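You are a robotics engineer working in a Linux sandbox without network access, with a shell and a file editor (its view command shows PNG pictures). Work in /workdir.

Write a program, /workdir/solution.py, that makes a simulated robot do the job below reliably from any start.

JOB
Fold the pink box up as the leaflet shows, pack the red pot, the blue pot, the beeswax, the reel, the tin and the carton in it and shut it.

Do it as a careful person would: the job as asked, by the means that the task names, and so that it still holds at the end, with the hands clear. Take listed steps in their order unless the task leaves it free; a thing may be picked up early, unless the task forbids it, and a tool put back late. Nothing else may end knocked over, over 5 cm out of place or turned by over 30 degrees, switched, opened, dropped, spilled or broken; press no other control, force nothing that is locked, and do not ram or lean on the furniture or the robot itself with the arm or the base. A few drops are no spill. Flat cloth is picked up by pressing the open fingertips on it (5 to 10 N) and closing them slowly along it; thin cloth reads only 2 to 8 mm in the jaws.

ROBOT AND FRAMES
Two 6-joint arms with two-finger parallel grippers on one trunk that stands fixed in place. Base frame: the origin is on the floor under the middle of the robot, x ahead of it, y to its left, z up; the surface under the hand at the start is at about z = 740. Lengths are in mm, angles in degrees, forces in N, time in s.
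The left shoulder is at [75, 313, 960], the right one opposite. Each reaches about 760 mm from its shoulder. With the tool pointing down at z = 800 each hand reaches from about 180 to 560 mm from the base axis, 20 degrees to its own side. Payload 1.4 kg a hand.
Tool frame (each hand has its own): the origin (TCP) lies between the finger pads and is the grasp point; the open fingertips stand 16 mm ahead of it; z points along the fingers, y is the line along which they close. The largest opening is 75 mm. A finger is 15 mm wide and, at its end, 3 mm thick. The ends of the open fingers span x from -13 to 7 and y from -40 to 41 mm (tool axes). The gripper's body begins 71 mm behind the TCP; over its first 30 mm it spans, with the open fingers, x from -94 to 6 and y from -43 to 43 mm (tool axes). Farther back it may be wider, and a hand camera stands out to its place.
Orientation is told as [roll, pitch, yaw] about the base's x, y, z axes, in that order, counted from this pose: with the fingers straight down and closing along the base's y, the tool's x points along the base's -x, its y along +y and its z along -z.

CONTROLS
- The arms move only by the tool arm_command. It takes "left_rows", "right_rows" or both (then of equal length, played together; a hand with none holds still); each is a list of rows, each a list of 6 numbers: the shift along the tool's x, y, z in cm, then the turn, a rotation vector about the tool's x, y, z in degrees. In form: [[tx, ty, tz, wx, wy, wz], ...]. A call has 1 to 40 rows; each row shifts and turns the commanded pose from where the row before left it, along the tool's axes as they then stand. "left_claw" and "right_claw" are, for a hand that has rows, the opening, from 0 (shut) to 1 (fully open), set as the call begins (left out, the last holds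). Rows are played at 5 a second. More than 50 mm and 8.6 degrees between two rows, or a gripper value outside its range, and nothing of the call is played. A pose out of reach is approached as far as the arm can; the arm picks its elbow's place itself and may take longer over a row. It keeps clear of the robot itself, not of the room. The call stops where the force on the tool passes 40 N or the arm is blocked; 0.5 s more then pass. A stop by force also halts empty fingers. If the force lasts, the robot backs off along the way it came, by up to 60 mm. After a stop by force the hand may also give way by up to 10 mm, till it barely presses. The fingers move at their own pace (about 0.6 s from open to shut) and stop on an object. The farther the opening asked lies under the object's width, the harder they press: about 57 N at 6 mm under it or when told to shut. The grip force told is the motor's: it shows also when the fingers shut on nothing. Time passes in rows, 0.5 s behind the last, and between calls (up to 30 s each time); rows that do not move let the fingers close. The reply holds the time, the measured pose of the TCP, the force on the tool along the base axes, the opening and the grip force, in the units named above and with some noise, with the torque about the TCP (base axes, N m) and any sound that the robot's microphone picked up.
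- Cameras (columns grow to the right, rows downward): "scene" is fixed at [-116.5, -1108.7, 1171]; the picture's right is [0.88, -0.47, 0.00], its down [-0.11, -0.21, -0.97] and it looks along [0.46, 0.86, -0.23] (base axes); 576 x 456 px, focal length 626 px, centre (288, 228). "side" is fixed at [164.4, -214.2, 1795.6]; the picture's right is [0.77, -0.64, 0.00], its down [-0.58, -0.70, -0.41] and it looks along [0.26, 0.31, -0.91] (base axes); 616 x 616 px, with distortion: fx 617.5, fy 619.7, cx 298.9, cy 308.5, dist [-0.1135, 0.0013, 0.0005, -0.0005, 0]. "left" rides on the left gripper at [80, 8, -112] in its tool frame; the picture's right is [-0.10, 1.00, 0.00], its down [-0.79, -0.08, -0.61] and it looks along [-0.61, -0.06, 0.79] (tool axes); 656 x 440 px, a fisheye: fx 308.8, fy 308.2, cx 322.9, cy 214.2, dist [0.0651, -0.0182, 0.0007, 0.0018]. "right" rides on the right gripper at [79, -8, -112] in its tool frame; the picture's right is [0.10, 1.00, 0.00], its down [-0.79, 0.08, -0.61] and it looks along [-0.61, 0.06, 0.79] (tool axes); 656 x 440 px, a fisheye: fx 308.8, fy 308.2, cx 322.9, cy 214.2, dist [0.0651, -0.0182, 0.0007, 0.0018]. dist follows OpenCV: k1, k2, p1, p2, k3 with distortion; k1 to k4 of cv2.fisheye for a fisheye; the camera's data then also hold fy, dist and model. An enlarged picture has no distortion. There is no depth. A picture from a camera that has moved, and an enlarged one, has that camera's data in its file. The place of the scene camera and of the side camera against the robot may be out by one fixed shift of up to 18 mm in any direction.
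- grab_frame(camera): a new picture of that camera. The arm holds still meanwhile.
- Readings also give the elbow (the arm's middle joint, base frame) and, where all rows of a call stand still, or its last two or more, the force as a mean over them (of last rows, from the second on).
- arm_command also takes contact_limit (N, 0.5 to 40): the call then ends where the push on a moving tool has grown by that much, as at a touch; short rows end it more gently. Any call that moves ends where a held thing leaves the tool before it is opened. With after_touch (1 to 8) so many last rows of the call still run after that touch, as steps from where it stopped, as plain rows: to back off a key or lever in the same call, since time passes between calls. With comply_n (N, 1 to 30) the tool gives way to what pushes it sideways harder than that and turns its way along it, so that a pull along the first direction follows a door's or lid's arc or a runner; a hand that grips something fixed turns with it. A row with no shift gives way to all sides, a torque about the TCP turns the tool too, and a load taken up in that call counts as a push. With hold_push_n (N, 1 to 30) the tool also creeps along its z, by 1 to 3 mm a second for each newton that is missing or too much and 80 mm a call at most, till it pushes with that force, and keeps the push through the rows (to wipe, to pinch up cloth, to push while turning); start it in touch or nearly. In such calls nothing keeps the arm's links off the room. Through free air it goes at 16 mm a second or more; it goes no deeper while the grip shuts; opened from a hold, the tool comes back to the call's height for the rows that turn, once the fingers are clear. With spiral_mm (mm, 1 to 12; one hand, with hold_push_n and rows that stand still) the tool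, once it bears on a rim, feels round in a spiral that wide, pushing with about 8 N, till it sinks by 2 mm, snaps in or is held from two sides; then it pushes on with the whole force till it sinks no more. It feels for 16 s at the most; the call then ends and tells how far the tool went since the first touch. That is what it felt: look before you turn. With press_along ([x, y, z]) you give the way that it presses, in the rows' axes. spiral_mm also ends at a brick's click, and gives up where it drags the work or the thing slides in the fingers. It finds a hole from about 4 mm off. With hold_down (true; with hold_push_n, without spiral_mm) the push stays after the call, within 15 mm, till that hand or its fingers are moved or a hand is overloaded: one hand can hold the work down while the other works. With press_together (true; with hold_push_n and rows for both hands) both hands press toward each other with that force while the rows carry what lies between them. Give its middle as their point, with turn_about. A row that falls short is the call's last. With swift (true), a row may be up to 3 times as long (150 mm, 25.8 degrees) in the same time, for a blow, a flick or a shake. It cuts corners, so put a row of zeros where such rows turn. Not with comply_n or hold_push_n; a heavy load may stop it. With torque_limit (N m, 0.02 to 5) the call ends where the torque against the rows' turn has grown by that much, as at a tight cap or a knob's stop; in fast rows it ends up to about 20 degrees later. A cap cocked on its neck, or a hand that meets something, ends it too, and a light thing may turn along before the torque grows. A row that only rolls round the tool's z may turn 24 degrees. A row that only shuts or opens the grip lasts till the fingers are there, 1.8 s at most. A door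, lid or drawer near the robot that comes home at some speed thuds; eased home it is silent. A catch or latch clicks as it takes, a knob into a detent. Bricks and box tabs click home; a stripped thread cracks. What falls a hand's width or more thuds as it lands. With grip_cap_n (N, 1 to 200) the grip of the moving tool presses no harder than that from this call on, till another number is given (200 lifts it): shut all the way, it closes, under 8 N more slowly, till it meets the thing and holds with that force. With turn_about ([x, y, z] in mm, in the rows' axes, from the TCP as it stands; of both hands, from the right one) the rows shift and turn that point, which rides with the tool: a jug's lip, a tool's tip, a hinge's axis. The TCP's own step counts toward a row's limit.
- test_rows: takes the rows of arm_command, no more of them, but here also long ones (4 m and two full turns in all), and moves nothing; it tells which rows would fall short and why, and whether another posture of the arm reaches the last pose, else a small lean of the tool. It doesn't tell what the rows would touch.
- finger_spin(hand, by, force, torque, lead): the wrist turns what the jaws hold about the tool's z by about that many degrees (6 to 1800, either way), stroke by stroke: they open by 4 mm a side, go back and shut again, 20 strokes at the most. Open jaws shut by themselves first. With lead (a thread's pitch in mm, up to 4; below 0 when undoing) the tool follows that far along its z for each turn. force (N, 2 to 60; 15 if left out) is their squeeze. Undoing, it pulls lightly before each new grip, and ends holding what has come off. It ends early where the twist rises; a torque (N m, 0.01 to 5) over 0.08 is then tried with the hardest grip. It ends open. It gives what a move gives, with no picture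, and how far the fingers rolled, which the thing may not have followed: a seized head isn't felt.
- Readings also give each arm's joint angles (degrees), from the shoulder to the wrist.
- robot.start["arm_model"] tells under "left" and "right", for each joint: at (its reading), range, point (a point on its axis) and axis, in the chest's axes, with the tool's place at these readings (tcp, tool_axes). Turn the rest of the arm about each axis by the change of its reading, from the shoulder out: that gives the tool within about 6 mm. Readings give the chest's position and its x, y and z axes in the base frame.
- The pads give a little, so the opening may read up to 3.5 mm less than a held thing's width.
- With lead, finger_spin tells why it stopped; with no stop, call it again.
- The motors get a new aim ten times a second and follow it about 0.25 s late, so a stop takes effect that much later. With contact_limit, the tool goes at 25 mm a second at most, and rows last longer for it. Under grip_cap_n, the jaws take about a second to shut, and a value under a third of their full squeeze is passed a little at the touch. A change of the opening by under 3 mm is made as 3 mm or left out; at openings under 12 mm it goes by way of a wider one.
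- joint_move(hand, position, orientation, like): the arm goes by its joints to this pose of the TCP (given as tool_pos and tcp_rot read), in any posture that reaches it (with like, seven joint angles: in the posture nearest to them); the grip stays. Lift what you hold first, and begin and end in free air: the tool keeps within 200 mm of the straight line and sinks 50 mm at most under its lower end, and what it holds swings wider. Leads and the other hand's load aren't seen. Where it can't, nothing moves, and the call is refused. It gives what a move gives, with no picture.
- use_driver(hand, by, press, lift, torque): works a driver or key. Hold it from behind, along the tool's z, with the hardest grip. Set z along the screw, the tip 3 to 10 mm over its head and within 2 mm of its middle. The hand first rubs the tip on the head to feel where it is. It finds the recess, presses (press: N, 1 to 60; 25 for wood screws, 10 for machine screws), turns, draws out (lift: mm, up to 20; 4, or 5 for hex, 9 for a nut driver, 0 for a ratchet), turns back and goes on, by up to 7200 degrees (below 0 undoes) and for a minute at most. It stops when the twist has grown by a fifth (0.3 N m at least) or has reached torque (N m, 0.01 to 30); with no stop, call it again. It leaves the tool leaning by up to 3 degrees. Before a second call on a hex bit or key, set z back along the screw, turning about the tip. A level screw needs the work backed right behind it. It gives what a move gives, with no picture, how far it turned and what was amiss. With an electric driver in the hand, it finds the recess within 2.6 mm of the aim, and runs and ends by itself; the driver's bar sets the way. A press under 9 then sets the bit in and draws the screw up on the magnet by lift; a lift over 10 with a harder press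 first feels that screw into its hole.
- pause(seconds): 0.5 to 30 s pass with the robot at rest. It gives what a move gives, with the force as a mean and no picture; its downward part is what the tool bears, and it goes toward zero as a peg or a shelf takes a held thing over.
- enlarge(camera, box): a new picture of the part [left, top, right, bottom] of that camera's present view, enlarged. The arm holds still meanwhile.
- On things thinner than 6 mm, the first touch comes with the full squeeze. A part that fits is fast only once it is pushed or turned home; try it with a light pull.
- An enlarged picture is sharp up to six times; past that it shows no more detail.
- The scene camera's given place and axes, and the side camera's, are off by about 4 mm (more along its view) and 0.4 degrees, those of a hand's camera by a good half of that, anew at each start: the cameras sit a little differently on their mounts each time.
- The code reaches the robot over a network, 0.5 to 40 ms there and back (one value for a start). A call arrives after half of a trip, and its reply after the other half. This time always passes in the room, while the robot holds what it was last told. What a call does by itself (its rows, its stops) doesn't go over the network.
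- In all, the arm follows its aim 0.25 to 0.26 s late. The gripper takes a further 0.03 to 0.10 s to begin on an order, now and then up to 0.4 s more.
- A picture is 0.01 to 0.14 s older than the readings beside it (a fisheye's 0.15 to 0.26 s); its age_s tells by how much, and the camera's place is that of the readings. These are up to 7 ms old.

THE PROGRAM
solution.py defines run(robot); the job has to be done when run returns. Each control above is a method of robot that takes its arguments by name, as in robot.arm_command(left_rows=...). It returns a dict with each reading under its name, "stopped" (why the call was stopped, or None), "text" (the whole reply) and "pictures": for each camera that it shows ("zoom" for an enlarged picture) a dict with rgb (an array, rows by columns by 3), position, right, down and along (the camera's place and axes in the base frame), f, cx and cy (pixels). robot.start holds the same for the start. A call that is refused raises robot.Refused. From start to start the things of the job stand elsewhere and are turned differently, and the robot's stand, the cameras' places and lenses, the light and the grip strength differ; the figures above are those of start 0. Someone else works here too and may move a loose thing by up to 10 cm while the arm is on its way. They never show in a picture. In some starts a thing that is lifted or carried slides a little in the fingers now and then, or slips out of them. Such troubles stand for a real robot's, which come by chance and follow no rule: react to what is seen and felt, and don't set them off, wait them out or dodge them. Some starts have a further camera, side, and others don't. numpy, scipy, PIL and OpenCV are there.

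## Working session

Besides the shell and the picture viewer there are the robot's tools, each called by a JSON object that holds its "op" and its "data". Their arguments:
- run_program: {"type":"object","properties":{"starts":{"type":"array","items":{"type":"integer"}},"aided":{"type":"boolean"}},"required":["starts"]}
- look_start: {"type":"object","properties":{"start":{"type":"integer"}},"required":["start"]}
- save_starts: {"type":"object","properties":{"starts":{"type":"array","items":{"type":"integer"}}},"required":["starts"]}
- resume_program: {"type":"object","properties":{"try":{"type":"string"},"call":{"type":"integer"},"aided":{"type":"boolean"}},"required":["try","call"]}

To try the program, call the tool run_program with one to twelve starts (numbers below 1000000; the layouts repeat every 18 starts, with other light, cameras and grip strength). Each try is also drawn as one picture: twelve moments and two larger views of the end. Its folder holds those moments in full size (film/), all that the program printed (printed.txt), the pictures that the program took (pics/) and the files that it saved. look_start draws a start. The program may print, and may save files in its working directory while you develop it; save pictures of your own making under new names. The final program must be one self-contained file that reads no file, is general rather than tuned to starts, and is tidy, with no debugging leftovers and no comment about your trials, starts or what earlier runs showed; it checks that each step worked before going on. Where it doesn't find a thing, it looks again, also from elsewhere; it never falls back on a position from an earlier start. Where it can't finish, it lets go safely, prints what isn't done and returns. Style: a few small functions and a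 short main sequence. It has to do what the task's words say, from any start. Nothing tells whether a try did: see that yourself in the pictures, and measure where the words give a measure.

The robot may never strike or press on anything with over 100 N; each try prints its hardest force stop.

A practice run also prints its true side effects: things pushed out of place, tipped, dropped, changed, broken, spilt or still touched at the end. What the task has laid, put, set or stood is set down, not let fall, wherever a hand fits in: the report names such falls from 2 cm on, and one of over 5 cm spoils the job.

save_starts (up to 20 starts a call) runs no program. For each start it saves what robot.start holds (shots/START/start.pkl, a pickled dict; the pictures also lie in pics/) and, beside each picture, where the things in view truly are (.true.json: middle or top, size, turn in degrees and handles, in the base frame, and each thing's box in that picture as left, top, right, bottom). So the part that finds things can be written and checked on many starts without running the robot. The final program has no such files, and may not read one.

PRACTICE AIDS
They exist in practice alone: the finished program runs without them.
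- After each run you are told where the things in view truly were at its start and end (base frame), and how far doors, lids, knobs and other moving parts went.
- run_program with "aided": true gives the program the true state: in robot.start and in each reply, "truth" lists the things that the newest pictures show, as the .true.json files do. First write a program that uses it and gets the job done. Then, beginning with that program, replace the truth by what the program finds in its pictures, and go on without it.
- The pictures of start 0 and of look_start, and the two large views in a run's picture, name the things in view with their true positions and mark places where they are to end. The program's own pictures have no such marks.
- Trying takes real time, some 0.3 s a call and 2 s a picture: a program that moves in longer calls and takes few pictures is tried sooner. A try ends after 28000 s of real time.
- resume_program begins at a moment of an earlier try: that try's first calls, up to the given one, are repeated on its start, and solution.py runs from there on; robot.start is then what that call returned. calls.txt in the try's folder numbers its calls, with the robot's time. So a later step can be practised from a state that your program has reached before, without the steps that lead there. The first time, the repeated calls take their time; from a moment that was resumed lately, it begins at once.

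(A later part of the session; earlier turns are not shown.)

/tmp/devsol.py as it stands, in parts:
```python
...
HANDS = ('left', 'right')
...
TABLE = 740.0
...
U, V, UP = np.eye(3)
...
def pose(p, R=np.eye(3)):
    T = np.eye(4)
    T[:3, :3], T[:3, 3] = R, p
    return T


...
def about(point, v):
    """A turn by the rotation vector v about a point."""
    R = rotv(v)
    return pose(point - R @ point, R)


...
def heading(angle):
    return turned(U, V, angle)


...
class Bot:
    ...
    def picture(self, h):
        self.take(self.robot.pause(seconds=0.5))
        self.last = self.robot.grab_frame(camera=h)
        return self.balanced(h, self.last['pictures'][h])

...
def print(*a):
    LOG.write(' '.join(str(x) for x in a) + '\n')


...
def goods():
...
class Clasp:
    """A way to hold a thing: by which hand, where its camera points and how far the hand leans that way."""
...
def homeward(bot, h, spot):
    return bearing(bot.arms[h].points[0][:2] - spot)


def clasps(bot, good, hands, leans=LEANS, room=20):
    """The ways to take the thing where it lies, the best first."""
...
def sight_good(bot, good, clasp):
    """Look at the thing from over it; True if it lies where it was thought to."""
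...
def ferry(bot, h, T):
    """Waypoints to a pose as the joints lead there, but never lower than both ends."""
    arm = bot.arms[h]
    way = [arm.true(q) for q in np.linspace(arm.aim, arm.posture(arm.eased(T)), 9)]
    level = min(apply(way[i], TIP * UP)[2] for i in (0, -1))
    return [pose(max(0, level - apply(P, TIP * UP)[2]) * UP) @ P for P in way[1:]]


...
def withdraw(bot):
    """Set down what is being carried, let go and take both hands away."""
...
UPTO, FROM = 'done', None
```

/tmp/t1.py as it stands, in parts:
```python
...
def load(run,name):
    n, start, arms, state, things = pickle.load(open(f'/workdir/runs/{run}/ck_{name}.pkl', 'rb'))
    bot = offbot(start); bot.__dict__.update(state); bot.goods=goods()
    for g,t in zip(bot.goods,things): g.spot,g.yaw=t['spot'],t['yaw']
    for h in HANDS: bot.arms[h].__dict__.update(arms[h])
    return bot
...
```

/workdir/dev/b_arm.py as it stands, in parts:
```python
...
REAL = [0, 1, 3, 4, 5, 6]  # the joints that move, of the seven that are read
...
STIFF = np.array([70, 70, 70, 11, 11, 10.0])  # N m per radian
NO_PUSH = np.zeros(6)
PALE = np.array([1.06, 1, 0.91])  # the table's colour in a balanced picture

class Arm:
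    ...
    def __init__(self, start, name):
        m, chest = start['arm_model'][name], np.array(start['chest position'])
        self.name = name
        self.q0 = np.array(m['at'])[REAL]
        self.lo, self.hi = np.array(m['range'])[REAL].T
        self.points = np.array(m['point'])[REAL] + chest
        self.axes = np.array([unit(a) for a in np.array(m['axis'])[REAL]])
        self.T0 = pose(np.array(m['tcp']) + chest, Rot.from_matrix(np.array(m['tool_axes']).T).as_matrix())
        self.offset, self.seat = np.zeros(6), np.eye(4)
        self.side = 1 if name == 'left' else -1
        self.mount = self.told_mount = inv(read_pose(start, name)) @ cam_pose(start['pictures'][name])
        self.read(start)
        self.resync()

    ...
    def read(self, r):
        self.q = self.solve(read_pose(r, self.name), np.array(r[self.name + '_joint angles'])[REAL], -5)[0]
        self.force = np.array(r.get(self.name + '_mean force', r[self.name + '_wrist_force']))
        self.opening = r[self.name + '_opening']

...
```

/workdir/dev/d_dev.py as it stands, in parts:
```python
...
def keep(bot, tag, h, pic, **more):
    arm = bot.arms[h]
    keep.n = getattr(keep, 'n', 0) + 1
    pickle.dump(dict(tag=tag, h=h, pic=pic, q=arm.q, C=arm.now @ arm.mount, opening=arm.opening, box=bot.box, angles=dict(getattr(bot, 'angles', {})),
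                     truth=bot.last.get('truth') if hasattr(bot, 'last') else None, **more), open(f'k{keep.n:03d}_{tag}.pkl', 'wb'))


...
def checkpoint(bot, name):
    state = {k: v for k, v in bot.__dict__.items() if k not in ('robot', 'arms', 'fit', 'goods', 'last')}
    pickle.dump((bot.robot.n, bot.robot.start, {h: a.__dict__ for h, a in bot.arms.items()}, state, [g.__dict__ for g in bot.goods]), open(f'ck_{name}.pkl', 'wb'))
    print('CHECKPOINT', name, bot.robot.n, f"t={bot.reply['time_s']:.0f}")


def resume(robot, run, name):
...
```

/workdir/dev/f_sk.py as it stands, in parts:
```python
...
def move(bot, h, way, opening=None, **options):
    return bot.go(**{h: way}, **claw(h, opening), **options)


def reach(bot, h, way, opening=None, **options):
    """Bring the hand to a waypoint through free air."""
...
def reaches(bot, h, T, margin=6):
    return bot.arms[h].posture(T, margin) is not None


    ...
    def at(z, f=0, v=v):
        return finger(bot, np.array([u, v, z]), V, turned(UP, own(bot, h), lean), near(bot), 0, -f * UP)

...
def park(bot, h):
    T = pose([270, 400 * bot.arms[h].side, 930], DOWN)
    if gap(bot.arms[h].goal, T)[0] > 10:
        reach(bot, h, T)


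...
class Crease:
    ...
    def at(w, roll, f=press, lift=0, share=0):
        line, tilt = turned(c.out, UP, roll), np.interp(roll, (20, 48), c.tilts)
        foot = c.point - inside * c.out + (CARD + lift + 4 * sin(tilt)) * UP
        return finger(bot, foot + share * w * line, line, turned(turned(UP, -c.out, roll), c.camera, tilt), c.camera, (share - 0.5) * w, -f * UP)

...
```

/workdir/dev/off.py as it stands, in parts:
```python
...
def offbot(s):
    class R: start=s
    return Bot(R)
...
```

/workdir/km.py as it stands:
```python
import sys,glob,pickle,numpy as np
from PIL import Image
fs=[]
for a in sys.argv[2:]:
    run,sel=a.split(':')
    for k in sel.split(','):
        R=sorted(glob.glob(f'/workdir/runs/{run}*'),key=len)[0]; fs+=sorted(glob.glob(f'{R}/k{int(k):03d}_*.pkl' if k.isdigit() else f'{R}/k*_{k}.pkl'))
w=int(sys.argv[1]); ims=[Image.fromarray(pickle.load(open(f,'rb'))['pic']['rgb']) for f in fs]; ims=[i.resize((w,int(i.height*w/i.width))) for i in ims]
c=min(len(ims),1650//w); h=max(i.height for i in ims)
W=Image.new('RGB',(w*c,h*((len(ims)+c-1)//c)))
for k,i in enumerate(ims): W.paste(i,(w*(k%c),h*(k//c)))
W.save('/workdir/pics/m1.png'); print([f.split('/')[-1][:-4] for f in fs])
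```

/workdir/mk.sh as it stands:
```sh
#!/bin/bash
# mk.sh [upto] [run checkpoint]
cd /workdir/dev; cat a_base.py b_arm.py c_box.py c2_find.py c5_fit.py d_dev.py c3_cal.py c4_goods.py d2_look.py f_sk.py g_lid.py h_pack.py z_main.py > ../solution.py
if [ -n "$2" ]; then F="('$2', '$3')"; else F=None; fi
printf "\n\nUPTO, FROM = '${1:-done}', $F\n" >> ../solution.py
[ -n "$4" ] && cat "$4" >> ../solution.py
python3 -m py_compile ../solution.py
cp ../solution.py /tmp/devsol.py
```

```bash
cd /workdir; python3 - <<'EOF'
p='dev/b_arm.py'; s=open(p).read()
s=s.replace("""        self.lo, self.hi = np.array(m['range'])[REAL].T
""","""        self.lo, self.hi = np.array(m['range'])[REAL].T
        self.lo[2] = ELBOW_LEAST
""")
s=s.replace("NO_PUSH = np.zeros(6)\n","ELBOW_LEAST = 16  # just short of a stretched arm\nNO_PUSH = np.zeros(6)\n")
open(p,'w').write(s)
EOF
./mk.sh; python3 /tmp/t1.py | tail -3; python3 km.py 800 097_start104:22,23; python3 - <<'EOF'
import pickle,glob
for f in sorted(glob.glob('/workdir/runs/097_start104/k02[1-5]*')):
    k=pickle.load(open(f,'rb')); print(f[-16:],[t for t in k['truth'] if t['name'] in('red pot',)])
EOF
```

```text
[ 559. -140.] 30 [np.float64(28.0), np.float64(11.0), np.float64(40.0)] the left hand does not reach [ 527. -133.  856.]
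[ 565. -135.] -30 [np.float64(28.0), np.float64(15.0), np.float64(41.0)] the left hand does not reach [ 554. -104.  856.]
323 7
['k022_item', 'k023_item']
04/k021_item.pkl [{'name': 'red pot', 'centre': [436.0, 96.0, 751.0], 'size': [38.0, 38.0, 22.0], 'yaw': 14.0, 'tilt': 0, 'foot_top_z': [740.0, 762.0]}]
04/k022_item.pkl [{'name': 'red pot', 'centre': [411.0, 102.0, 759.0], 'size': [38.0, 38.0, 22.0], 'yaw': 53.0, 'tilt': 86, 'foot_top_z': [732.0, 786.0]}]
04/k023_item.pkl [{'name': 'red pot', 'centre': [411.0, 102.0, 759.0], 'size': [38.0, 38.0, 22.0], 'yaw': 53.0, 'tilt': 86, 'foot_top_z': [732.0, 786.0]}]
04/k024_item.pkl [{'name': 'red pot', 'centre': [411.0, 102.0, 759.0], 'size': [38.0, 38.0, 22.0], 'yaw': 53.0, 'tilt': 86, 'foot_top_z': [732.0, 786.0]}]
/k025_survey.pkl [{'name': 'red pot', 'centre': [411.0, 102.0, 759.0], 'size': [38.0, 38.0, 22.0], 'yaw': 53.0, 'tilt': 86, 'foot_top_z': [732.0, 786.0]}]
```

View /workdir/pics/m1.png

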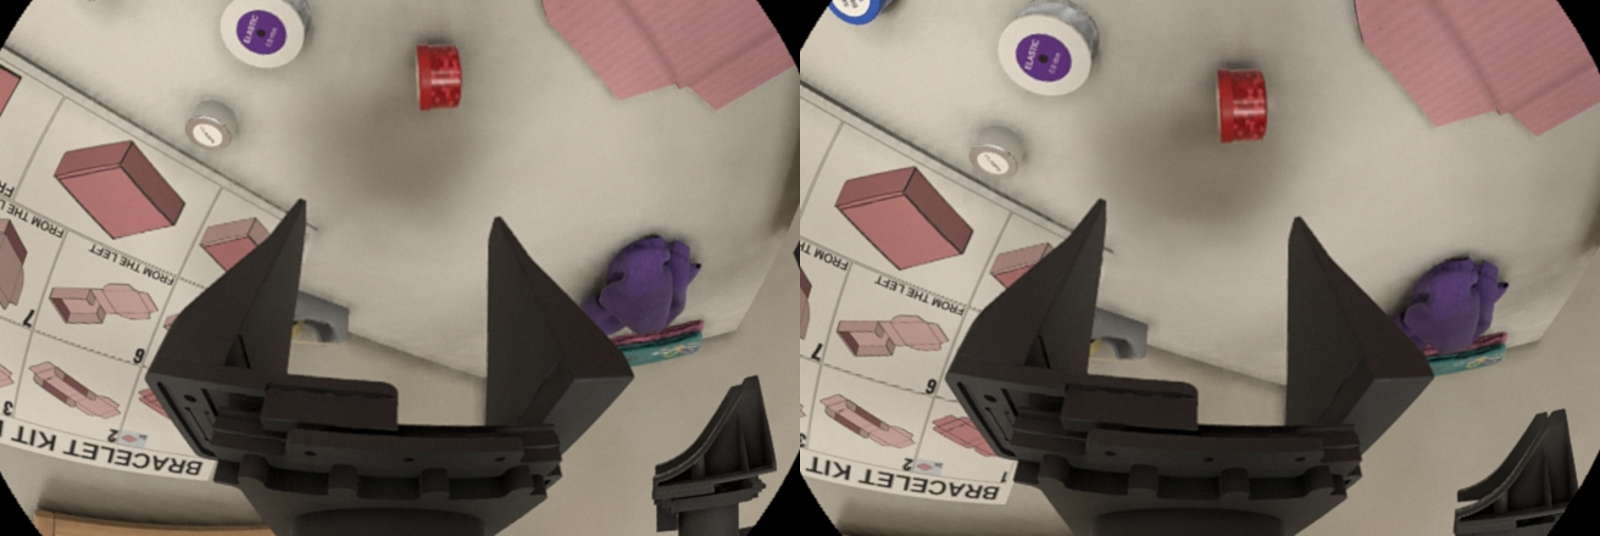

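```bash
cd /workdir; sed -i "s/        bot.arms\[h\].__dict__.update(arms\[h\])/        bot.arms[h].__dict__.update({k: v for k, v in arms[h].items() if k != 'lo'})/" dev/d_dev.py
sed -i "s/bot.arms\[h\].__dict__.update(arms\[h\])/bot.arms[h].__dict__.update({k:v for k,v in arms[h].items() if k!='lo'})/" /tmp/t1.py
cat >> dev/off.py <<'EOF'
def load(run,name):
    n, start, arms, state, things = pickle.load(open(f'/workdir/runs/{run}/ck_{name}.pkl', 'rb'))
    bot = offbot(start); bot.__dict__.update(state); bot.goods=goods(); bot.last={}
    for g,t in zip(bot.goods,things): g.spot,g.yaw=t['spot'],t['yaw']
    for h in HANDS: bot.arms[h].__dict__.update({k:v for k,v in arms[h].items() if k!='lo'})
    return bot
EOF
cat > xp/tip.py <<'EOF'

def tip_over(bot, good, goal, turn):
    h = bot.front
    clasp = next(clasps(bot, good, [h], (46,)), None) or next(clasps(bot, good, [h], (39, 32, 25)))
    if not good.round:
        clasp = next(c for c in clasps(bot, good, [h], (46, 39, 32, 25)) if c.width == 50)
    sight_good(bot, good, clasp)
    move(bot, h, clasp.at(good.spot, 10, 45), clasp.width + 20, step=25)
    move(bot, h, [clasp.at(good.spot, 0, 25), clasp.at(good.spot)], step=12, hold=1)
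    move(bot, h, clasp.at(good.spot), 0, hold=5, grip_cap_n=25)
    move(bot, h, clasp.at(good.spot, 70), step=20)
    goal = np.array(goal, float)
    way = homeward(bot, h, goal) + turn
    T = clasp.at(goal, 0, 0, way)
    c = np.array([*goal, TABLE + good.height / 2])
    axis = np.cross(heading(way), UP)
    for a in (80, 75, 70, 66):
        end = lambda z: pose((good.half[1] - good.height / 2 + z) * UP) @ about(c, a * axis) @ T
        if reaches(bot, h, end(2), 3.5) and reaches(bot, h, end(40), 3.5):
            break
    print(good.name, clasp.lean, a, way)
    move(bot, h, ferry(bot, h, clasp.at(goal, 70, 0, way)), step=25)
    move(bot, h, [end(40), end(10), end(2)], step=10, hold=1)
    move(bot, h, end(2), clasp.width + 14, hold=2, grip_cap_n=200)
    move(bot, h, [end(40), clasp.at(goal, 90, 0, way)], step=15)
    good.spot = goal
    good.lies = way
    print('LIES', good.name, goal, way)


def shoot(bot, good):
    h = bot.front
    for turn, lift, back in ((0, 90, 35), (0, 55, 35), (50, 70, 35), (-50, 70, 35), (0, 40, 110)):
        T = Clasp(good, h, homeward(bot, h, good.spot) + turn, 25).at(good.spot + [15, -10], lift, back)
        if reaches(bot, h, T, 3.5):
            reach(bot, h, T, 75, hold=1)
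            keep(bot, 'lying', h, bot.picture(h), name=good.name)


def run(robot):
    bot = resume(robot, *FROM)
    bot.last = robot.start
    park(bot, bot.back)
    G = bot.goods
    for good, goal, turn in ((G[5], (330, -390), 0), (G[1], (300, -290), 20), (G[0], (330, -200), -30), (G[3], (410, -190), 0), (G[2], (410, -290), 35), (G[4], (420, -390), -20)):
        try:
            tip_over(bot, good, goal, turn)
            shoot(bot, good)
        except (Failed, StopIteration) as e:
            print('FAILED', good.name, e)
            withdraw(bot)
    park(bot, bot.front)
    checkpoint(bot, 'tipped')
EOF
./mk.sh done 099_start105 gathered xp/tip.py; python3 /tmp/t1.py | tail -1; grep CHECKPOINT runs/099_start105/log.txt | tail -2;  grep CHECKPOINT runs/099_start110/log.txt | tail -1
```

```text
299 0
CHECKPOINT tray 328 t=643
CHECKPOINT gathered 426 t=878
CHECKPOINT gathered 403 t=813cat: xp/tip.py: No such file or directory
```

{"op": "resume_program", "data": {"try": "099_start105", "call": 426, "aided": true}}

```text
start 105: the program ran to its end; ended at 1467 s after 335 calls; force stops 0; side effects: none; picture: runs/113_start105/film.png
truly, at the start (base frame, mm): pink box middle [404.0, 57.0, 741.0], turned 10.0 degrees; red pot middle [595.0, -12.0, 751.0], turned 144.0 degrees; pink box inside top [404.0, 58.0, 743.0], turned 10.0 degrees; blue pot middle [632.0, 244.0, 751.0], turned -16.0 degrees; beeswax middle [653.0, -191.0, 749.0], turned 149.0 degrees; reel middle [719.0, 375.0, 750.0], turned -98.0 degrees; tin middle [609.0, -107.0, 749.0], turned 29.0 degrees; carton middle [610.0, 83.0, 750.0], turned 93.0 degrees; pink box left front ear middle [325.0, -67.0, 741.0], turned to -0.0 degrees (shut 90.0, open 0.0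); pink box lid middle [367.0, 259.0, 741.0], turned to 0.0 degrees (shut 90.0, open 0.0); pink box left lid wing middle [278.0, 246.0, 741.0], turned to 0.0 degrees (shut 90.0, open 0.0); pink box back wall middle [385.0, 161.0, 741.0], turned to -0.0 degrees (shut 90.0, open 0.0); pink box left back ear middle [287.0, 142.0, 741.0], turned to 0.0 degrees (shut 90.0, open 0.0); pink box inner wall middle [433.0, -101.0, 741.0], turned to 0.0 degrees (shut 90.0, open 0.0); pink box wall top middle [428.0, -74.0, 741.0], turned to -0.0 degrees (shut 90.0, open 0.0); pink box front wall middle [423.0, -48.0, 741.0], turned to -0.0 degrees (shut 90.0, open 0.0)
truly, at the end (base frame, mm): pink box middle [409.0, -39.0, 741.0], turned 2.0 degrees; red pot middle [440.0, 13.0, 754.0], turned -151.0 degrees; pink box inside top [409.0, -37.0, 743.0], turned 2.0 degrees; blue pot middle [380.0, 16.0, 754.0], turned -34.0 degrees; beeswax middle [380.0, -30.0, 752.0], turned -120.0 degrees; reel middle [435.0, -30.0, 753.0], turned -58.0 degrees; tin middle [447.0, -73.0, 752.0], turned 99.0 degrees; carton middle [389.0, -71.0, 753.0], turned -179.0 degrees; pink box lid middle [409.0, -32.0, 786.0], turned to 94.9 degrees (shut 90.0, open 0.0); pink box left lid wing middle [338.0, -36.0, 768.0], turned to 92.6 degrees (shut 90.0, open 0.0); pink box left side middle [333.0, -41.0, 766.0], turned to 89.7 degrees (shut 90.0, open 0.0); pink box wall top middle [412.0, -117.0, 790.0], turned to 87.8 degrees (shut 90.0, open 0.0); pink box left back ear middle [357.0, 38.0, 766.0], turned to 89.5 degrees (shut 90.0, open 0.0); pink box left front ear middle [365.0, -119.0, 766.0], turned to 89.6 degrees (shut 90.0, open 0.0); pink box inner wall middle [412.0, -113.0, 766.0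], turned to 91.3 degrees (shut 90.0, open 0.0); pink box back wall middle [406.0, 44.0, 766.0], turned to 87.5 degrees (shut 90.0, open 0.0)
truly, parts that move: pink box left front ear turns from 90 (shut) to 0 (open) degrees: -0 at the start, -75.8 to 172.1 on the way, 89.6 at the end; pink box lid turns from 90 (shut) to 0 (open) degrees: 0 at the start, -0.6 to 94.9 on the way, 94.9 at the end; pink box left lid wing turns from 90 (shut) to 0 (open) degrees: 0 at the start, 0 to 172 on the way, 92.6 at the end; pink box back wall turns from 90 (shut) to 0 (open) degrees: -0 at the start, -0.3 to 90.6 on the way, 87.5 at the end; pink box left back ear turns from 90 (shut) to 0 (open) degrees: 0 at the start, -75.8 to 172.1 on the way, 89.5 at the end; pink box inner wall turns from 90 (shut) to 0 (open) degrees: 0 at the start, 0 to 102.4 on the way, 91.3 at the end; pink box wall top turns from 90 (shut) to 0 (open) degrees: -0 at the start, -0.6 to 97.5 on the way, 87.8 at the end; pink box front wall turns from 90 (shut) to 0 (open) degrees: -0 at the start, -0.3 to 90.7 on the way, 89.4 at the end
```

```bash
cd /workdir && ls && ls dev && wc -l dev/*.py && cat mk.sh && cat dev/z_main.py && cat dev/zz_final.py
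```

```text
__pycache__
dev
dev_bak_073
dev_bak_079
dev_bak_080
dev_bak_087
dev_bak_088
dev_bak_091
dev_bak_092
dev_bak_096
dev_bak_097
edit1.py
ev.py
ev2.py
final_A.py
final_B.py
km.py
lastopen.py
mk.sh
mkfinal.py
mkset.py
mont.py
ov.py
pics
runs
shots
sm.py
solution.py
start0
summ.py
t10.py
t11.py
t4.py
t6.py
t7.py
t8.py
t8b.py
t9.py
tk.py
w1.py
w2.py
w3.py
w4.py
x2.py
x3.py
x4.py
x5.py
x6.py
xp
a_base.py
b_arm.py
base.py
bot0.py
c2_find.py
c3_cal.py
c4_goods.py
c5_fit.py
c_box.py
cal1.py
cam.py
d2_look.py
d_dev.py
dry.py
e1.py
e2.py
e3.py
e4.py
e5.py
e6.py
e7.py
e8.py
f_sk.py
f_sk_old.py
f_sk_v2.py
fit0.py
g_lid.py
g_lid_air.py
h_pack.py
off.py
z_main.py
zz_final.py
   129 dev/a_base.py
   249 dev/b_arm.py
    79 dev/base.py
    31 dev/bot0.py
    31 dev/c2_find.py
    56 dev/c3_cal.py
   117 dev/c4_goods.py
    82 dev/c5_fit.py
   167 dev/c_box.py
    37 dev/cal1.py
    34 dev/cam.py
    13 dev/d2_look.py
   101 dev/d_dev.py
    48 dev/dry.py
    23 dev/e1.py
    24 dev/e2.py
    39 dev/e3.py
    60 dev/e4.py
    31 dev/e5.py
    81 dev/e6.py
     3 dev/e7.py
    33 dev/e8.py
   393 dev/f_sk.py
   298 dev/f_sk_old.py
   330 dev/f_sk_v2.py
    70 dev/fit0.py
   231 dev/g_lid.py
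   258 dev/g_lid_air.py
   274 dev/h_pack.py
    41 dev/off.py
    77 dev/z_main.py
    26 dev/zz_final.py
  3466 total
#!/bin/bash
# mk.sh [upto] [run checkpoint]
cd /workdir/dev; cat a_base.py b_arm.py c_box.py c2_find.py c5_fit.py d_dev.py c3_cal.py c4_goods.py d2_look.py f_sk.py g_lid.py h_pack.py z_main.py > ../solution.py
if [ -n "$2" ]; then F="('$2', '$3')"; else F=None; fi
printf "\n\nUPTO, FROM = '${1:-done}', $F\n" >> ../solution.py
[ -n "$4" ] && cat "$4" >> ../solution.py
python3 -m py_compile ../solution.py
cp ../solution.py /tmp/devsol.py


# The job

def find_box(bot, shots=()):
    """Calibrate both arms on the flat blank and note where it lies."""
    for stances in (SIGHTS, SURVEYS[:2] + SIGHTS, SIGHTS):
        shots = list(shots)
        for stance in stances:
            shift = 0 if bot.box is None else np.clip(0.6 * apply(bot.box, [0, 70, 0])[1] - 15, -130, 130)
            stand(bot, stance, shift, left_claw=0, right_claw=0)
            shots += sight(bot)
        if min(sum(shot[0] == h for shot in shots) for h in HANDS) > 2:
            worst = calibrate(bot, bot.shots[:1] + [shots])
            print('calibrated', len(shots), round(worst, 1), bot.box[:2, 3], round(bearing(bot.box[:, 0]), 1), truth(bot.last)[0])
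            if worst < 5:
                if truth(bot.last)[0]: bot.delta = bot.box @ inv(true_box(bot.last))
                bot.shots.append(shots)
                return
        shots = []
    raise Failed('the box is not to be seen')


def find_all(bot):
    """Find the blank, the things and the free table, and choose where to fold."""
    find_box(bot, sight(bot, bot.robot.start['pictures']))
    maps = [bare_table(bot, *view) for view in survey(bot, bot.goods)]
    bot.spots, bot.room = maps[0][0], np.max([room for _, room in maps], 0)
    way = np.sign(bot.box[0, 0])
    bot.back, bot.front = HANDS[::int(way)]
    bot.home = flat_pose(385, -40 * way, 90 - 90 * way)


def lay_out(bot):
    """Make room, and slide the blank to where both hands can work on it."""
    for _ in range(7):
        clear_table(bot)
        far, askew = gap(bot.box, bot.home)
        if far < 14 and askew < 4:
            return
        drag(bot, bot.home)
        find_box(bot)
    raise Failed('the box does not slide into reach')


def withdraw(bot):
    """Set down what is being carried, let go and take both hands away."""
    bot.held = None
    for h, arm in bot.arms.items():
        try:
            if h == bot.carrier:
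                move(bot, h, pose((TABLE + 6 - apply(arm.now, TIP * UP)[2]) * UP) @ arm.now, step=10, hold=1)
            move(bot, h, arm.now, arm.opening + 12, hold=3, grip_cap_n=200)
            move(bot, h, pose(max(0, TABLE + 130 - arm.now[2, 3]) * UP) @ arm.now @ pose(-30 * UP), step=15)
            park(bot, h)
        except (Failed, bot.robot.Refused):
            print(f'The {h} hand is not parked.')


STEPS = [('found', find_all), ('cleared', clear_table), ('laid', lay_out), ('sides', fold_sides), ('fears', lambda bot: fold_ears(bot, bot.front, 'fear')), ('bears', lambda bot: fold_ears(bot, bot.back, 'bear')),
         ('tray', fold_front), ('gathered', gather), ('open', raise_back), ('edges', fold_lid_edges),
         ('packed', lambda bot: [pack(bot, g) for g in bot.goods]), ('done', shut_lid)]


def run(robot):
    names = [n for n, _ in STEPS]
    if FROM:
        bot = resume(robot, *FROM)
    else:
        bot = Bot(Counted(robot))
    try:
        for name, step in STEPS[names.index({'raised': 'bears', 'flap': 'open'}.get(FROM[1], FROM[1])) + 1 if FROM else 0:names.index(UPTO) + 1]:
            step(bot)
            checkpoint(bot, name)
    except (Failed, robot.Refused) as e:
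        print('FAILED', e)
        withdraw(bot)
def steps(bot):
    """The job's steps in their order, each with the words that tell of it."""
    return [('finding the box and the things', lambda: find_all(bot)),
            ('laying the blank out', lambda: lay_out(bot)),
            ('folding the side walls', lambda: fold_sides(bot)),
            ('turning the front ears in', lambda: fold_ears(bot, bot.front, 'fear')),
            ('turning the back ears in', lambda: fold_ears(bot, bot.back, 'bear')),
            ('locking the front wall', lambda: fold_front(bot)),
            ('bringing the things within reach', lambda: gather(bot)),
            ('folding the back wall up', lambda: raise_back(bot)),
            ('folding the wings and the flap', lambda: fold_lid_edges(bot)),
            *((f'packing the {good.name}', lambda good=good: pack(bot, good)) for good in bot.goods),
            ('shutting the lid', lambda: shut_lid(bot))]


def run(robot):
    bot = Bot(robot)
    todo = steps(bot)
    try:
        while todo:
            todo[0][1]()
            todo.pop(0)
        print('The box is folded, packed and shut.')
    except (Failed, robot.Refused, ValueError, IndexError, TypeError) as error:
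        print(f'Stopped: {error}. Not done: ' + ', '.join(words for words, _ in todo) + '.')
        withdraw(bot)
```

```bash
cd /workdir && cat dev/a_base.py dev/b_arm.py
```

```text
"""Fold the pink box, pack the six things in it and shut it.

Everything is found with the two hand cameras, which are first calibrated, along with the arms, on the flat blank.
Lengths are in mm, angles in degrees and forces in N. In the box's frame the origin lies under the middle of its base,
U runs across it and V toward its lid. The "front" hand is the one on the side of the box's front wall, the "back" hand
the one on the side of its lid. A waypoint is a pose of the tool, or a pair of a pose and the push to exert there.
"""
import re
from itertools import islice, product

import cv2
import numpy as np
from scipy.optimize import least_squares
from scipy.spatial.transform import Rotation as Rot

HANDS = ('left', 'right')
DOWN = np.diag([-1.0, 1.0, -1.0])
TABLE = 740.0
TIP = 16.0  # from the TCP to the fingertips
U, V, UP = np.eye(3)


class Failed(Exception):
    """A step that could not be brought about."""


# Geometry


def rotv(v):
    return cv2.Rodrigues(np.radians(np.asarray(v, float)))[0]


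def vec(R):
    return np.degrees(Rot.from_matrix(R).as_rotvec())


def unit(v):
    return np.asarray(v, float) / np.linalg.norm(v)


def pose(p, R=np.eye(3)):
    T = np.eye(4)
    T[:3, :3], T[:3, 3] = R, p
    return T


def inv(T):
    return pose(-T[:3, :3].T @ T[:3, 3], T[:3, :3].T)


def apply(T, X):
    return np.asarray(X, float) @ T[:3, :3].T + T[:3, 3]


def about(point, v):
    """A turn by the rotation vector v about a point."""
    R = rotv(v)
    return pose(point - R @ point, R)


def flat_pose(x, y, yaw):
    return pose([x, y, TABLE], rotv([0, 0, yaw]))


def rpy(r, p, y):
    return Rot.from_euler('xyz', [r, p, y], degrees=True).as_matrix() @ DOWN


def blend(A, B, t):
    return pose(A[:3, 3] + t * (B[:3, 3] - A[:3, 3]), A[:3, :3] @ rotv(t * vec(A[:3, :3].T @ B[:3, :3])))


def gap(A, B):
    """The distance and the angle between two poses."""
    return np.linalg.norm(A[:3, 3] - B[:3, 3]), np.linalg.norm(vec(A[:3, :3].T @ B[:3, :3]))


def read_pose(r, h):
    return pose(r[h + '_tool_pos'], rpy(*r[h + '_tcp_rot']))


def cam_pose(pic):
    return pose(pic['position'], Rot.from_matrix(np.array([pic['right'], pic['down'], pic['along']]).T).as_matrix())


def project(pic, c):
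    """Pixels of points given in the camera's frame."""
    x, y, z = c[..., 0], c[..., 1], c[..., 2]
    k = pic.get('dist')
    if pic.get('model') == 'fisheye':
        r = np.hypot(x, y) + 1e-9
        t = np.arctan2(r, z)
        s = t * (1 + t**2 * (k[0] + t**2 * (k[1] + t**2 * (k[2] + t**2 * k[3])))) / r
    else:
        s = 1 / np.maximum(z, 1.0)
        if k is not None:
            r2 = np.minimum((x * x + y * y) * s * s, 1.5)
            s = s * (1 + r2 * (k[0] + r2 * k[1]))
    return np.stack([pic['f'] * x * s + pic['cx'], pic.get('fy', pic['f']) * y * s + pic['cy']], -1)


def tool_at(tip, line, up, camera):
    """The tool's pose from the middle of its fingertips, its closing line, the way up it and its camera's side."""
    z = -unit(up)
    y = unit(line - z * np.dot(line, z))
    y = y * np.sign(np.cross(y, z) @ camera)
    return pose(np.asarray(tip) - TIP * z, np.array([np.cross(y, z), y, z]).T)


def sin(a):
    return np.sin(np.radians(a))


def cos(a):
    return np.cos(np.radians(a))


def turned(a, b, angle):
    """The direction a, turned toward the direction b."""
    return a * cos(angle) + b * sin(angle)


def heading(angle):
    return turned(U, V, angle)


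def bearing(d):
    return np.degrees(np.arctan2(d[1], d[0]))


# The arms

REAL = [0, 1, 3, 4, 5, 6]  # the joints that move, of the seven that are read
LAG = np.array([0.15, 0.85, 0.55, 0.4, 0.42, 0.4])  # how far friction keeps each joint behind its command
STIFF = np.array([70, 70, 70, 11, 11, 10.0])  # N m per radian
ELBOW_LEAST = 16  # just short of a stretched arm
NO_PUSH = np.zeros(6)
PALE = np.array([1.06, 1, 0.91])  # the table's colour in a balanced picture


class Arm:
    """One arm: its chain of joints, its calibration and the command it follows."""

    def __init__(self, start, name):
        m, chest = start['arm_model'][name], np.array(start['chest position'])
        self.name = name
        self.q0 = np.array(m['at'])[REAL]
        self.lo, self.hi = np.array(m['range'])[REAL].T
        self.lo[2] = ELBOW_LEAST
        self.points = np.array(m['point'])[REAL] + chest
        self.axes = np.array([unit(a) for a in np.array(m['axis'])[REAL]])
        self.T0 = pose(np.array(m['tcp']) + chest, Rot.from_matrix(np.array(m['tool_axes']).T).as_matrix())
        self.offset, self.seat = np.zeros(6), np.eye(4)
        self.side = 1 if name == 'left' else -1
        self.mount = self.told_mount = inv(read_pose(start, name)) @ cam_pose(start['pictures'][name])
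        self.read(start)
        self.resync()

    def chain(self, q):
        """The tool's pose as the robot reads it, and a point on each joint and its axis."""
        T, pts, axs = np.eye(4), np.empty((6, 3)), np.empty((6, 3))
        for i, d in enumerate(q - self.q0):
            pts[i], axs[i] = apply(T, self.points[i]), T[:3, :3] @ self.axes[i]
            T = T @ about(self.points[i], self.axes[i] * d)
        return T @ self.T0, pts, axs

    def solve(self, T, q, margin=0.0):
        q = np.array(q, float)
        for _ in range(30):
            F, pts, axs = self.chain(q)
            e = np.r_[T[:3, 3] - F[:3, 3], 200 * cv2.Rodrigues(T[:3, :3] @ F[:3, :3].T)[0].ravel()]
            if np.linalg.norm(e) < 0.05:
                break
            J = np.vstack([np.cross(axs, F[:3, 3] - pts).T, 200 * axs.T])
            d = np.degrees(J.T @ np.linalg.solve(J @ J.T + 20 * np.eye(6), e))
            q = np.clip(q + d / max(1, np.abs(d).max() / 25), self.lo + margin, self.hi - margin)
        return q, np.linalg.norm(e)

    def sag(self, q):
        """How far the hand's weight bends the wrist beyond its readings."""
        T, pts, axs = self.chain(q)
        lever = np.cross(apply(T, [-35, 0, -100]) - pts, [0, 0, -1])
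        return (lever * axs).sum(1) * np.array([0, 0, 0, 0.006, 0.007, 0])

    def true(self, q):
        return self.seat @ self.chain(q + self.offset + self.sag(q))[0]

    def eye(self, q=None):
        return self.true(self.q if q is None else q) @ self.mount

    def joints(self, T, seed, margin=3.0):
        q, err = self.solve(inv(self.seat) @ T, seed + self.offset, margin)
        return q - self.offset - self.sag(q), err

    def posture(self, T, margin=3.0):
        """Joint angles for a pose, however far off it is, or None."""
        out = T[:2, 3] - self.points[0][:2]
        for roll in (0, 75, -75):
            q, err = self.joints(T, np.array([np.degrees(np.arctan2(out[1], out[0])), 45, 85, 50, 90, roll]), margin)
            if err < 1:
                return q

    def eased(self, T):
        """The pose, leaned about the fingertips toward the arm's foot by as little as brings it within reach."""
        tip = apply(T, TIP * UP)
        for lean in range(0, 13, 2):
            leaned = about(tip, lean * unit(np.cross(UP, self.points[0] - tip))) @ T
            if self.posture(leaned) is not None:
                if lean: print('   eased', self.name, lean, T[:3, 3].round())
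                return leaned
        raise Failed(f'the {self.name} hand does not reach {T[:3, 3].round()}')

    def read(self, r):
        self.q = self.solve(read_pose(r, self.name), np.array(r[self.name + '_joint angles'])[REAL], -5)[0]
        self.force = np.array(r.get(self.name + '_mean force', r[self.name + '_wrist_force']))
        self.opening = r[self.name + '_opening']

    def resync(self):
        """After a stop, go on from where the arm stands."""
        self.aim, self.lead, self.push, self.adrift = self.q.copy(), np.zeros(6), NO_PUSH, True

    def give(self, q):
        """Degrees that the joints give per newton at the fingertips."""
        T, pts, axs = self.chain(q)
        return np.degrees(np.hstack([np.cross(axs, apply(T, [0, 0, TIP]) - pts), axs]) / 1000 / STIFF[:, None])

    def command(self, aim, lead, push):
        return self.chain(aim + lead + self.give(aim) @ push)[0]

    def bearable(self, q, push):
        """The push, lessened so that the command stays near enough to the tool not to count as blocked."""
        far = gap(self.command(q, 0, push), self.chain(q)[0])[0] if push.any() else 0
        return push * min(1, 86 / (far + 1e-6))

    @property
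    def load(self):
        """The force that the fingertips exert, from how far the joints are held back."""
        G, w = self.give(self.q), 1 / (LAG + 0.2)
        return np.linalg.lstsq(G[:, :3] * w[:, None], (self.aim + G @ self.push - self.q) * w, rcond=None)[0]

    @property
    def now(self):
        return self.true(self.q)

    @property
    def goal(self):
        return self.true(self.aim)

    def rows(self, path):
        """Rows that lead through the joint path, ahead of it by the joints' friction."""
        rows, states, aim, lead = [], [], self.aim, self.lead
        last = self.command(aim, lead, self.push)
        for q, push in path:
            lead = np.clip(lead + 3 * (q - aim), -LAG, LAG)
            aim, T = q, self.command(q, lead, push)
            D, last = inv(last) @ T, T
            rows.append([float(x) for x in np.r_[D[:3, 3] / 10, vec(D[:3, :3])]])
            states.append((aim, lead, push))
        return rows, states


class Bot:
    """The robot, and what is known of the box and the things."""

    def __init__(self, robot):
        self.robot, self.reply, self.clicks = robot, robot.start, 0
        self.arms, self.casts = {h: Arm(robot.start, h) for h in HANDS}, {h: [] for h in HANDS}
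        self.hands, self.held, self.carrier = HANDS, None, None
        self.box, self.angles = None, dict.fromkeys([*NAMES, 'roll'], 0.0)
        self.front = self.back = self.home = self.spots = self.room = None
        self.goods, self.shots = goods(), []

    def take(self, reply):
        self.reply = reply
        self.clicks += reply.get('heard', '').count('click')
        for a in self.arms.values():
            a.read(reply)

    def plan(self, ways, step, turn):
        """Joint paths of equal length that lead the hands straight from waypoint to waypoint."""
        paths = {h: [(self.arms[h].aim, self.arms[h].push)] for h in ways}
        for i in range(max(map(len, ways.values()))):
            legs, n = {}, 1
            for h, way in ways.items():
                w, (q, push) = way[min(i, len(way) - 1)], paths[h][-1]
                B, end = w if isinstance(w, tuple) else (w, NO_PUSH)
                B = B if self.arms[h].joints(B, q)[1] < 3 else self.arms[h].eased(B)
                legs[h] = self.arms[h].true(q), B, push, np.r_[end, NO_PUSH][:6]
                d, a = gap(*legs[h][:2])
                n = max(n, int(np.ceil(max(d / step, a / turn, np.linalg.norm(end[:3] - push[:3]) / 1.5) - 0.05)))
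            for h, (A, B, push, end) in legs.items():
                for t in np.arange(1, n + 1) / n:
                    q, err = self.arms[h].joints(blend(A, B, t), paths[h][-1][0])
                    paths[h].append((q, self.arms[h].bearable(q, push + t * (end - push))))
                if err > 3:
                    raise Failed(f'the {h} hand does not reach {B[:3, 3].round()}')
        return {h: p[1:] for h, p in paths.items()}

    def split(self, paths):
        """The joint paths, with more steps where one would be too long for a row."""
        while True:
            rows = np.array([self.arms[h].rows(p)[0] for h, p in paths.items()])
            parts = np.ceil((np.linalg.norm(rows.reshape(len(rows), -1, 2, 3), axis=3) / [4.9, 8.4]).max((0, 2)) + 1e-6).astype(int)
            if parts.max() == 1:
                return paths
            paths = {h: [(a[0] + (b[0] - a[0]) * t, a[1] + (b[1] - a[1]) * t)
                         for a, b, n in zip([(self.arms[h].aim, self.arms[h].push)] + p, p, parts) for t in np.arange(1, n + 1) / n]
                     for h, p in paths.items()}

    def play(self, paths, hold=0, **options):
        """Play joint paths; False if force or reach stopped them.

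        A stop slackens both arms, so a hand that holds the box then presses anew.
        """
        paths = {h: p + p[-1:] * hold for h, p in paths.items()}
        while all(paths.values()):
            paths = self.split(paths)
            made = {h: self.arms[h].rows(p[:40]) for h, p in paths.items()}
            r = self.robot.arm_command(**{h + '_rows': rows for h, (rows, _) in made.items()}, **options)
            self.take(r)
            stop, short = r['stopped'] or '', [k for k in r if 'out of reach' in k]
            for h, arm in self.arms.items():
                if stop or any(k.startswith(h) for k in short):
                    arm.resync()
                elif h in made:
                    arm.aim, arm.lead, arm.push = made[h][1][-1]
            if stop or short: print('   stop:', stop[:70], [(k, r[k]) for k in short])
            if stop and self.held and self.held[0] not in paths:
                self.go(**{self.held[0]: (self.arms[self.held[0]].now, self.held[1])})
            slip = re.search(r'row (\d+).*left the tool', stop)
            if (stop or short) and not slip:
                return False
            paths = {h: p[int(slip[1]) if slip else 40:] for h, p in paths.items()}
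        return True

    def go(self, step=36, turn=6, **kw):
        """Along waypoints, given as left= and right=."""
        ways = {h: kw.pop(h) for h in HANDS if h in kw}
        ways = {h: w if isinstance(w, list) else [w] for h, w in ways.items()}
        return self.play(self.plan(ways, step, turn), **kw)

    def swing(self, **kw):
        """Through free air, by the joints."""
        ends = {h: self.arms[h].posture(self.arms[h].eased(kw.pop(h))) for h in HANDS if h in kw}
        n = 1
        while True:
            paths = {h: list(np.linspace(self.arms[h].aim, q, n + 1)) for h, q in ends.items()}
            poses = [[self.arms[h].chain(q)[0] for q in p] for h, p in paths.items()]
            worst = max(max(d / 36, a / 6) for p in poses for d, a in map(gap, p, p[1:]))
            if worst <= 1:
                return self.play({h: [(q, NO_PUSH) for q in p[1:]] for h, p in paths.items()}, **kw)
            n = max(n + 1, int(n * worst))

    def anchor(self, h):
        """In free air, make the robot's own command the one that is known here."""
        arm = self.arms[h]
        if arm.adrift:
            T = arm.chain(arm.aim)[0]
            turn = Rot.from_matrix(T[:3, :3] @ DOWN).as_euler('xyz', degrees=True)
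            try:
                self.take(self.robot.joint_move(hand=h, position=T[:3, 3].tolist(), orientation=turn.tolist()))
            except self.robot.Refused:
                return
            arm.lead, arm.push, arm.adrift = np.zeros(6), NO_PUSH, False

    def picture(self, h):
        self.take(self.robot.pause(seconds=0.5))
        self.last = self.robot.grab_frame(camera=h)
        return self.balanced(h, self.last['pictures'][h])

    def balanced(self, h, pic):
        """The picture without its camera's colour cast, which shows on the pale table and walls."""
        pale = pic['rgb'][::4, ::4].reshape(-1, 3) + 1.0
        pale = pale[(pale.mean(1) > 90) & (pale.max(1) < 250) & ~pink(pale)]
        if len(pale) > 1500:
            self.casts[h].append(np.median(pale / pale[:, 1:2], 0))
        return {**pic, 'rgb': np.uint8(np.clip(pic['rgb'] * PALE / np.median(self.casts[h] or [PALE], 0), 0, 255))}
```

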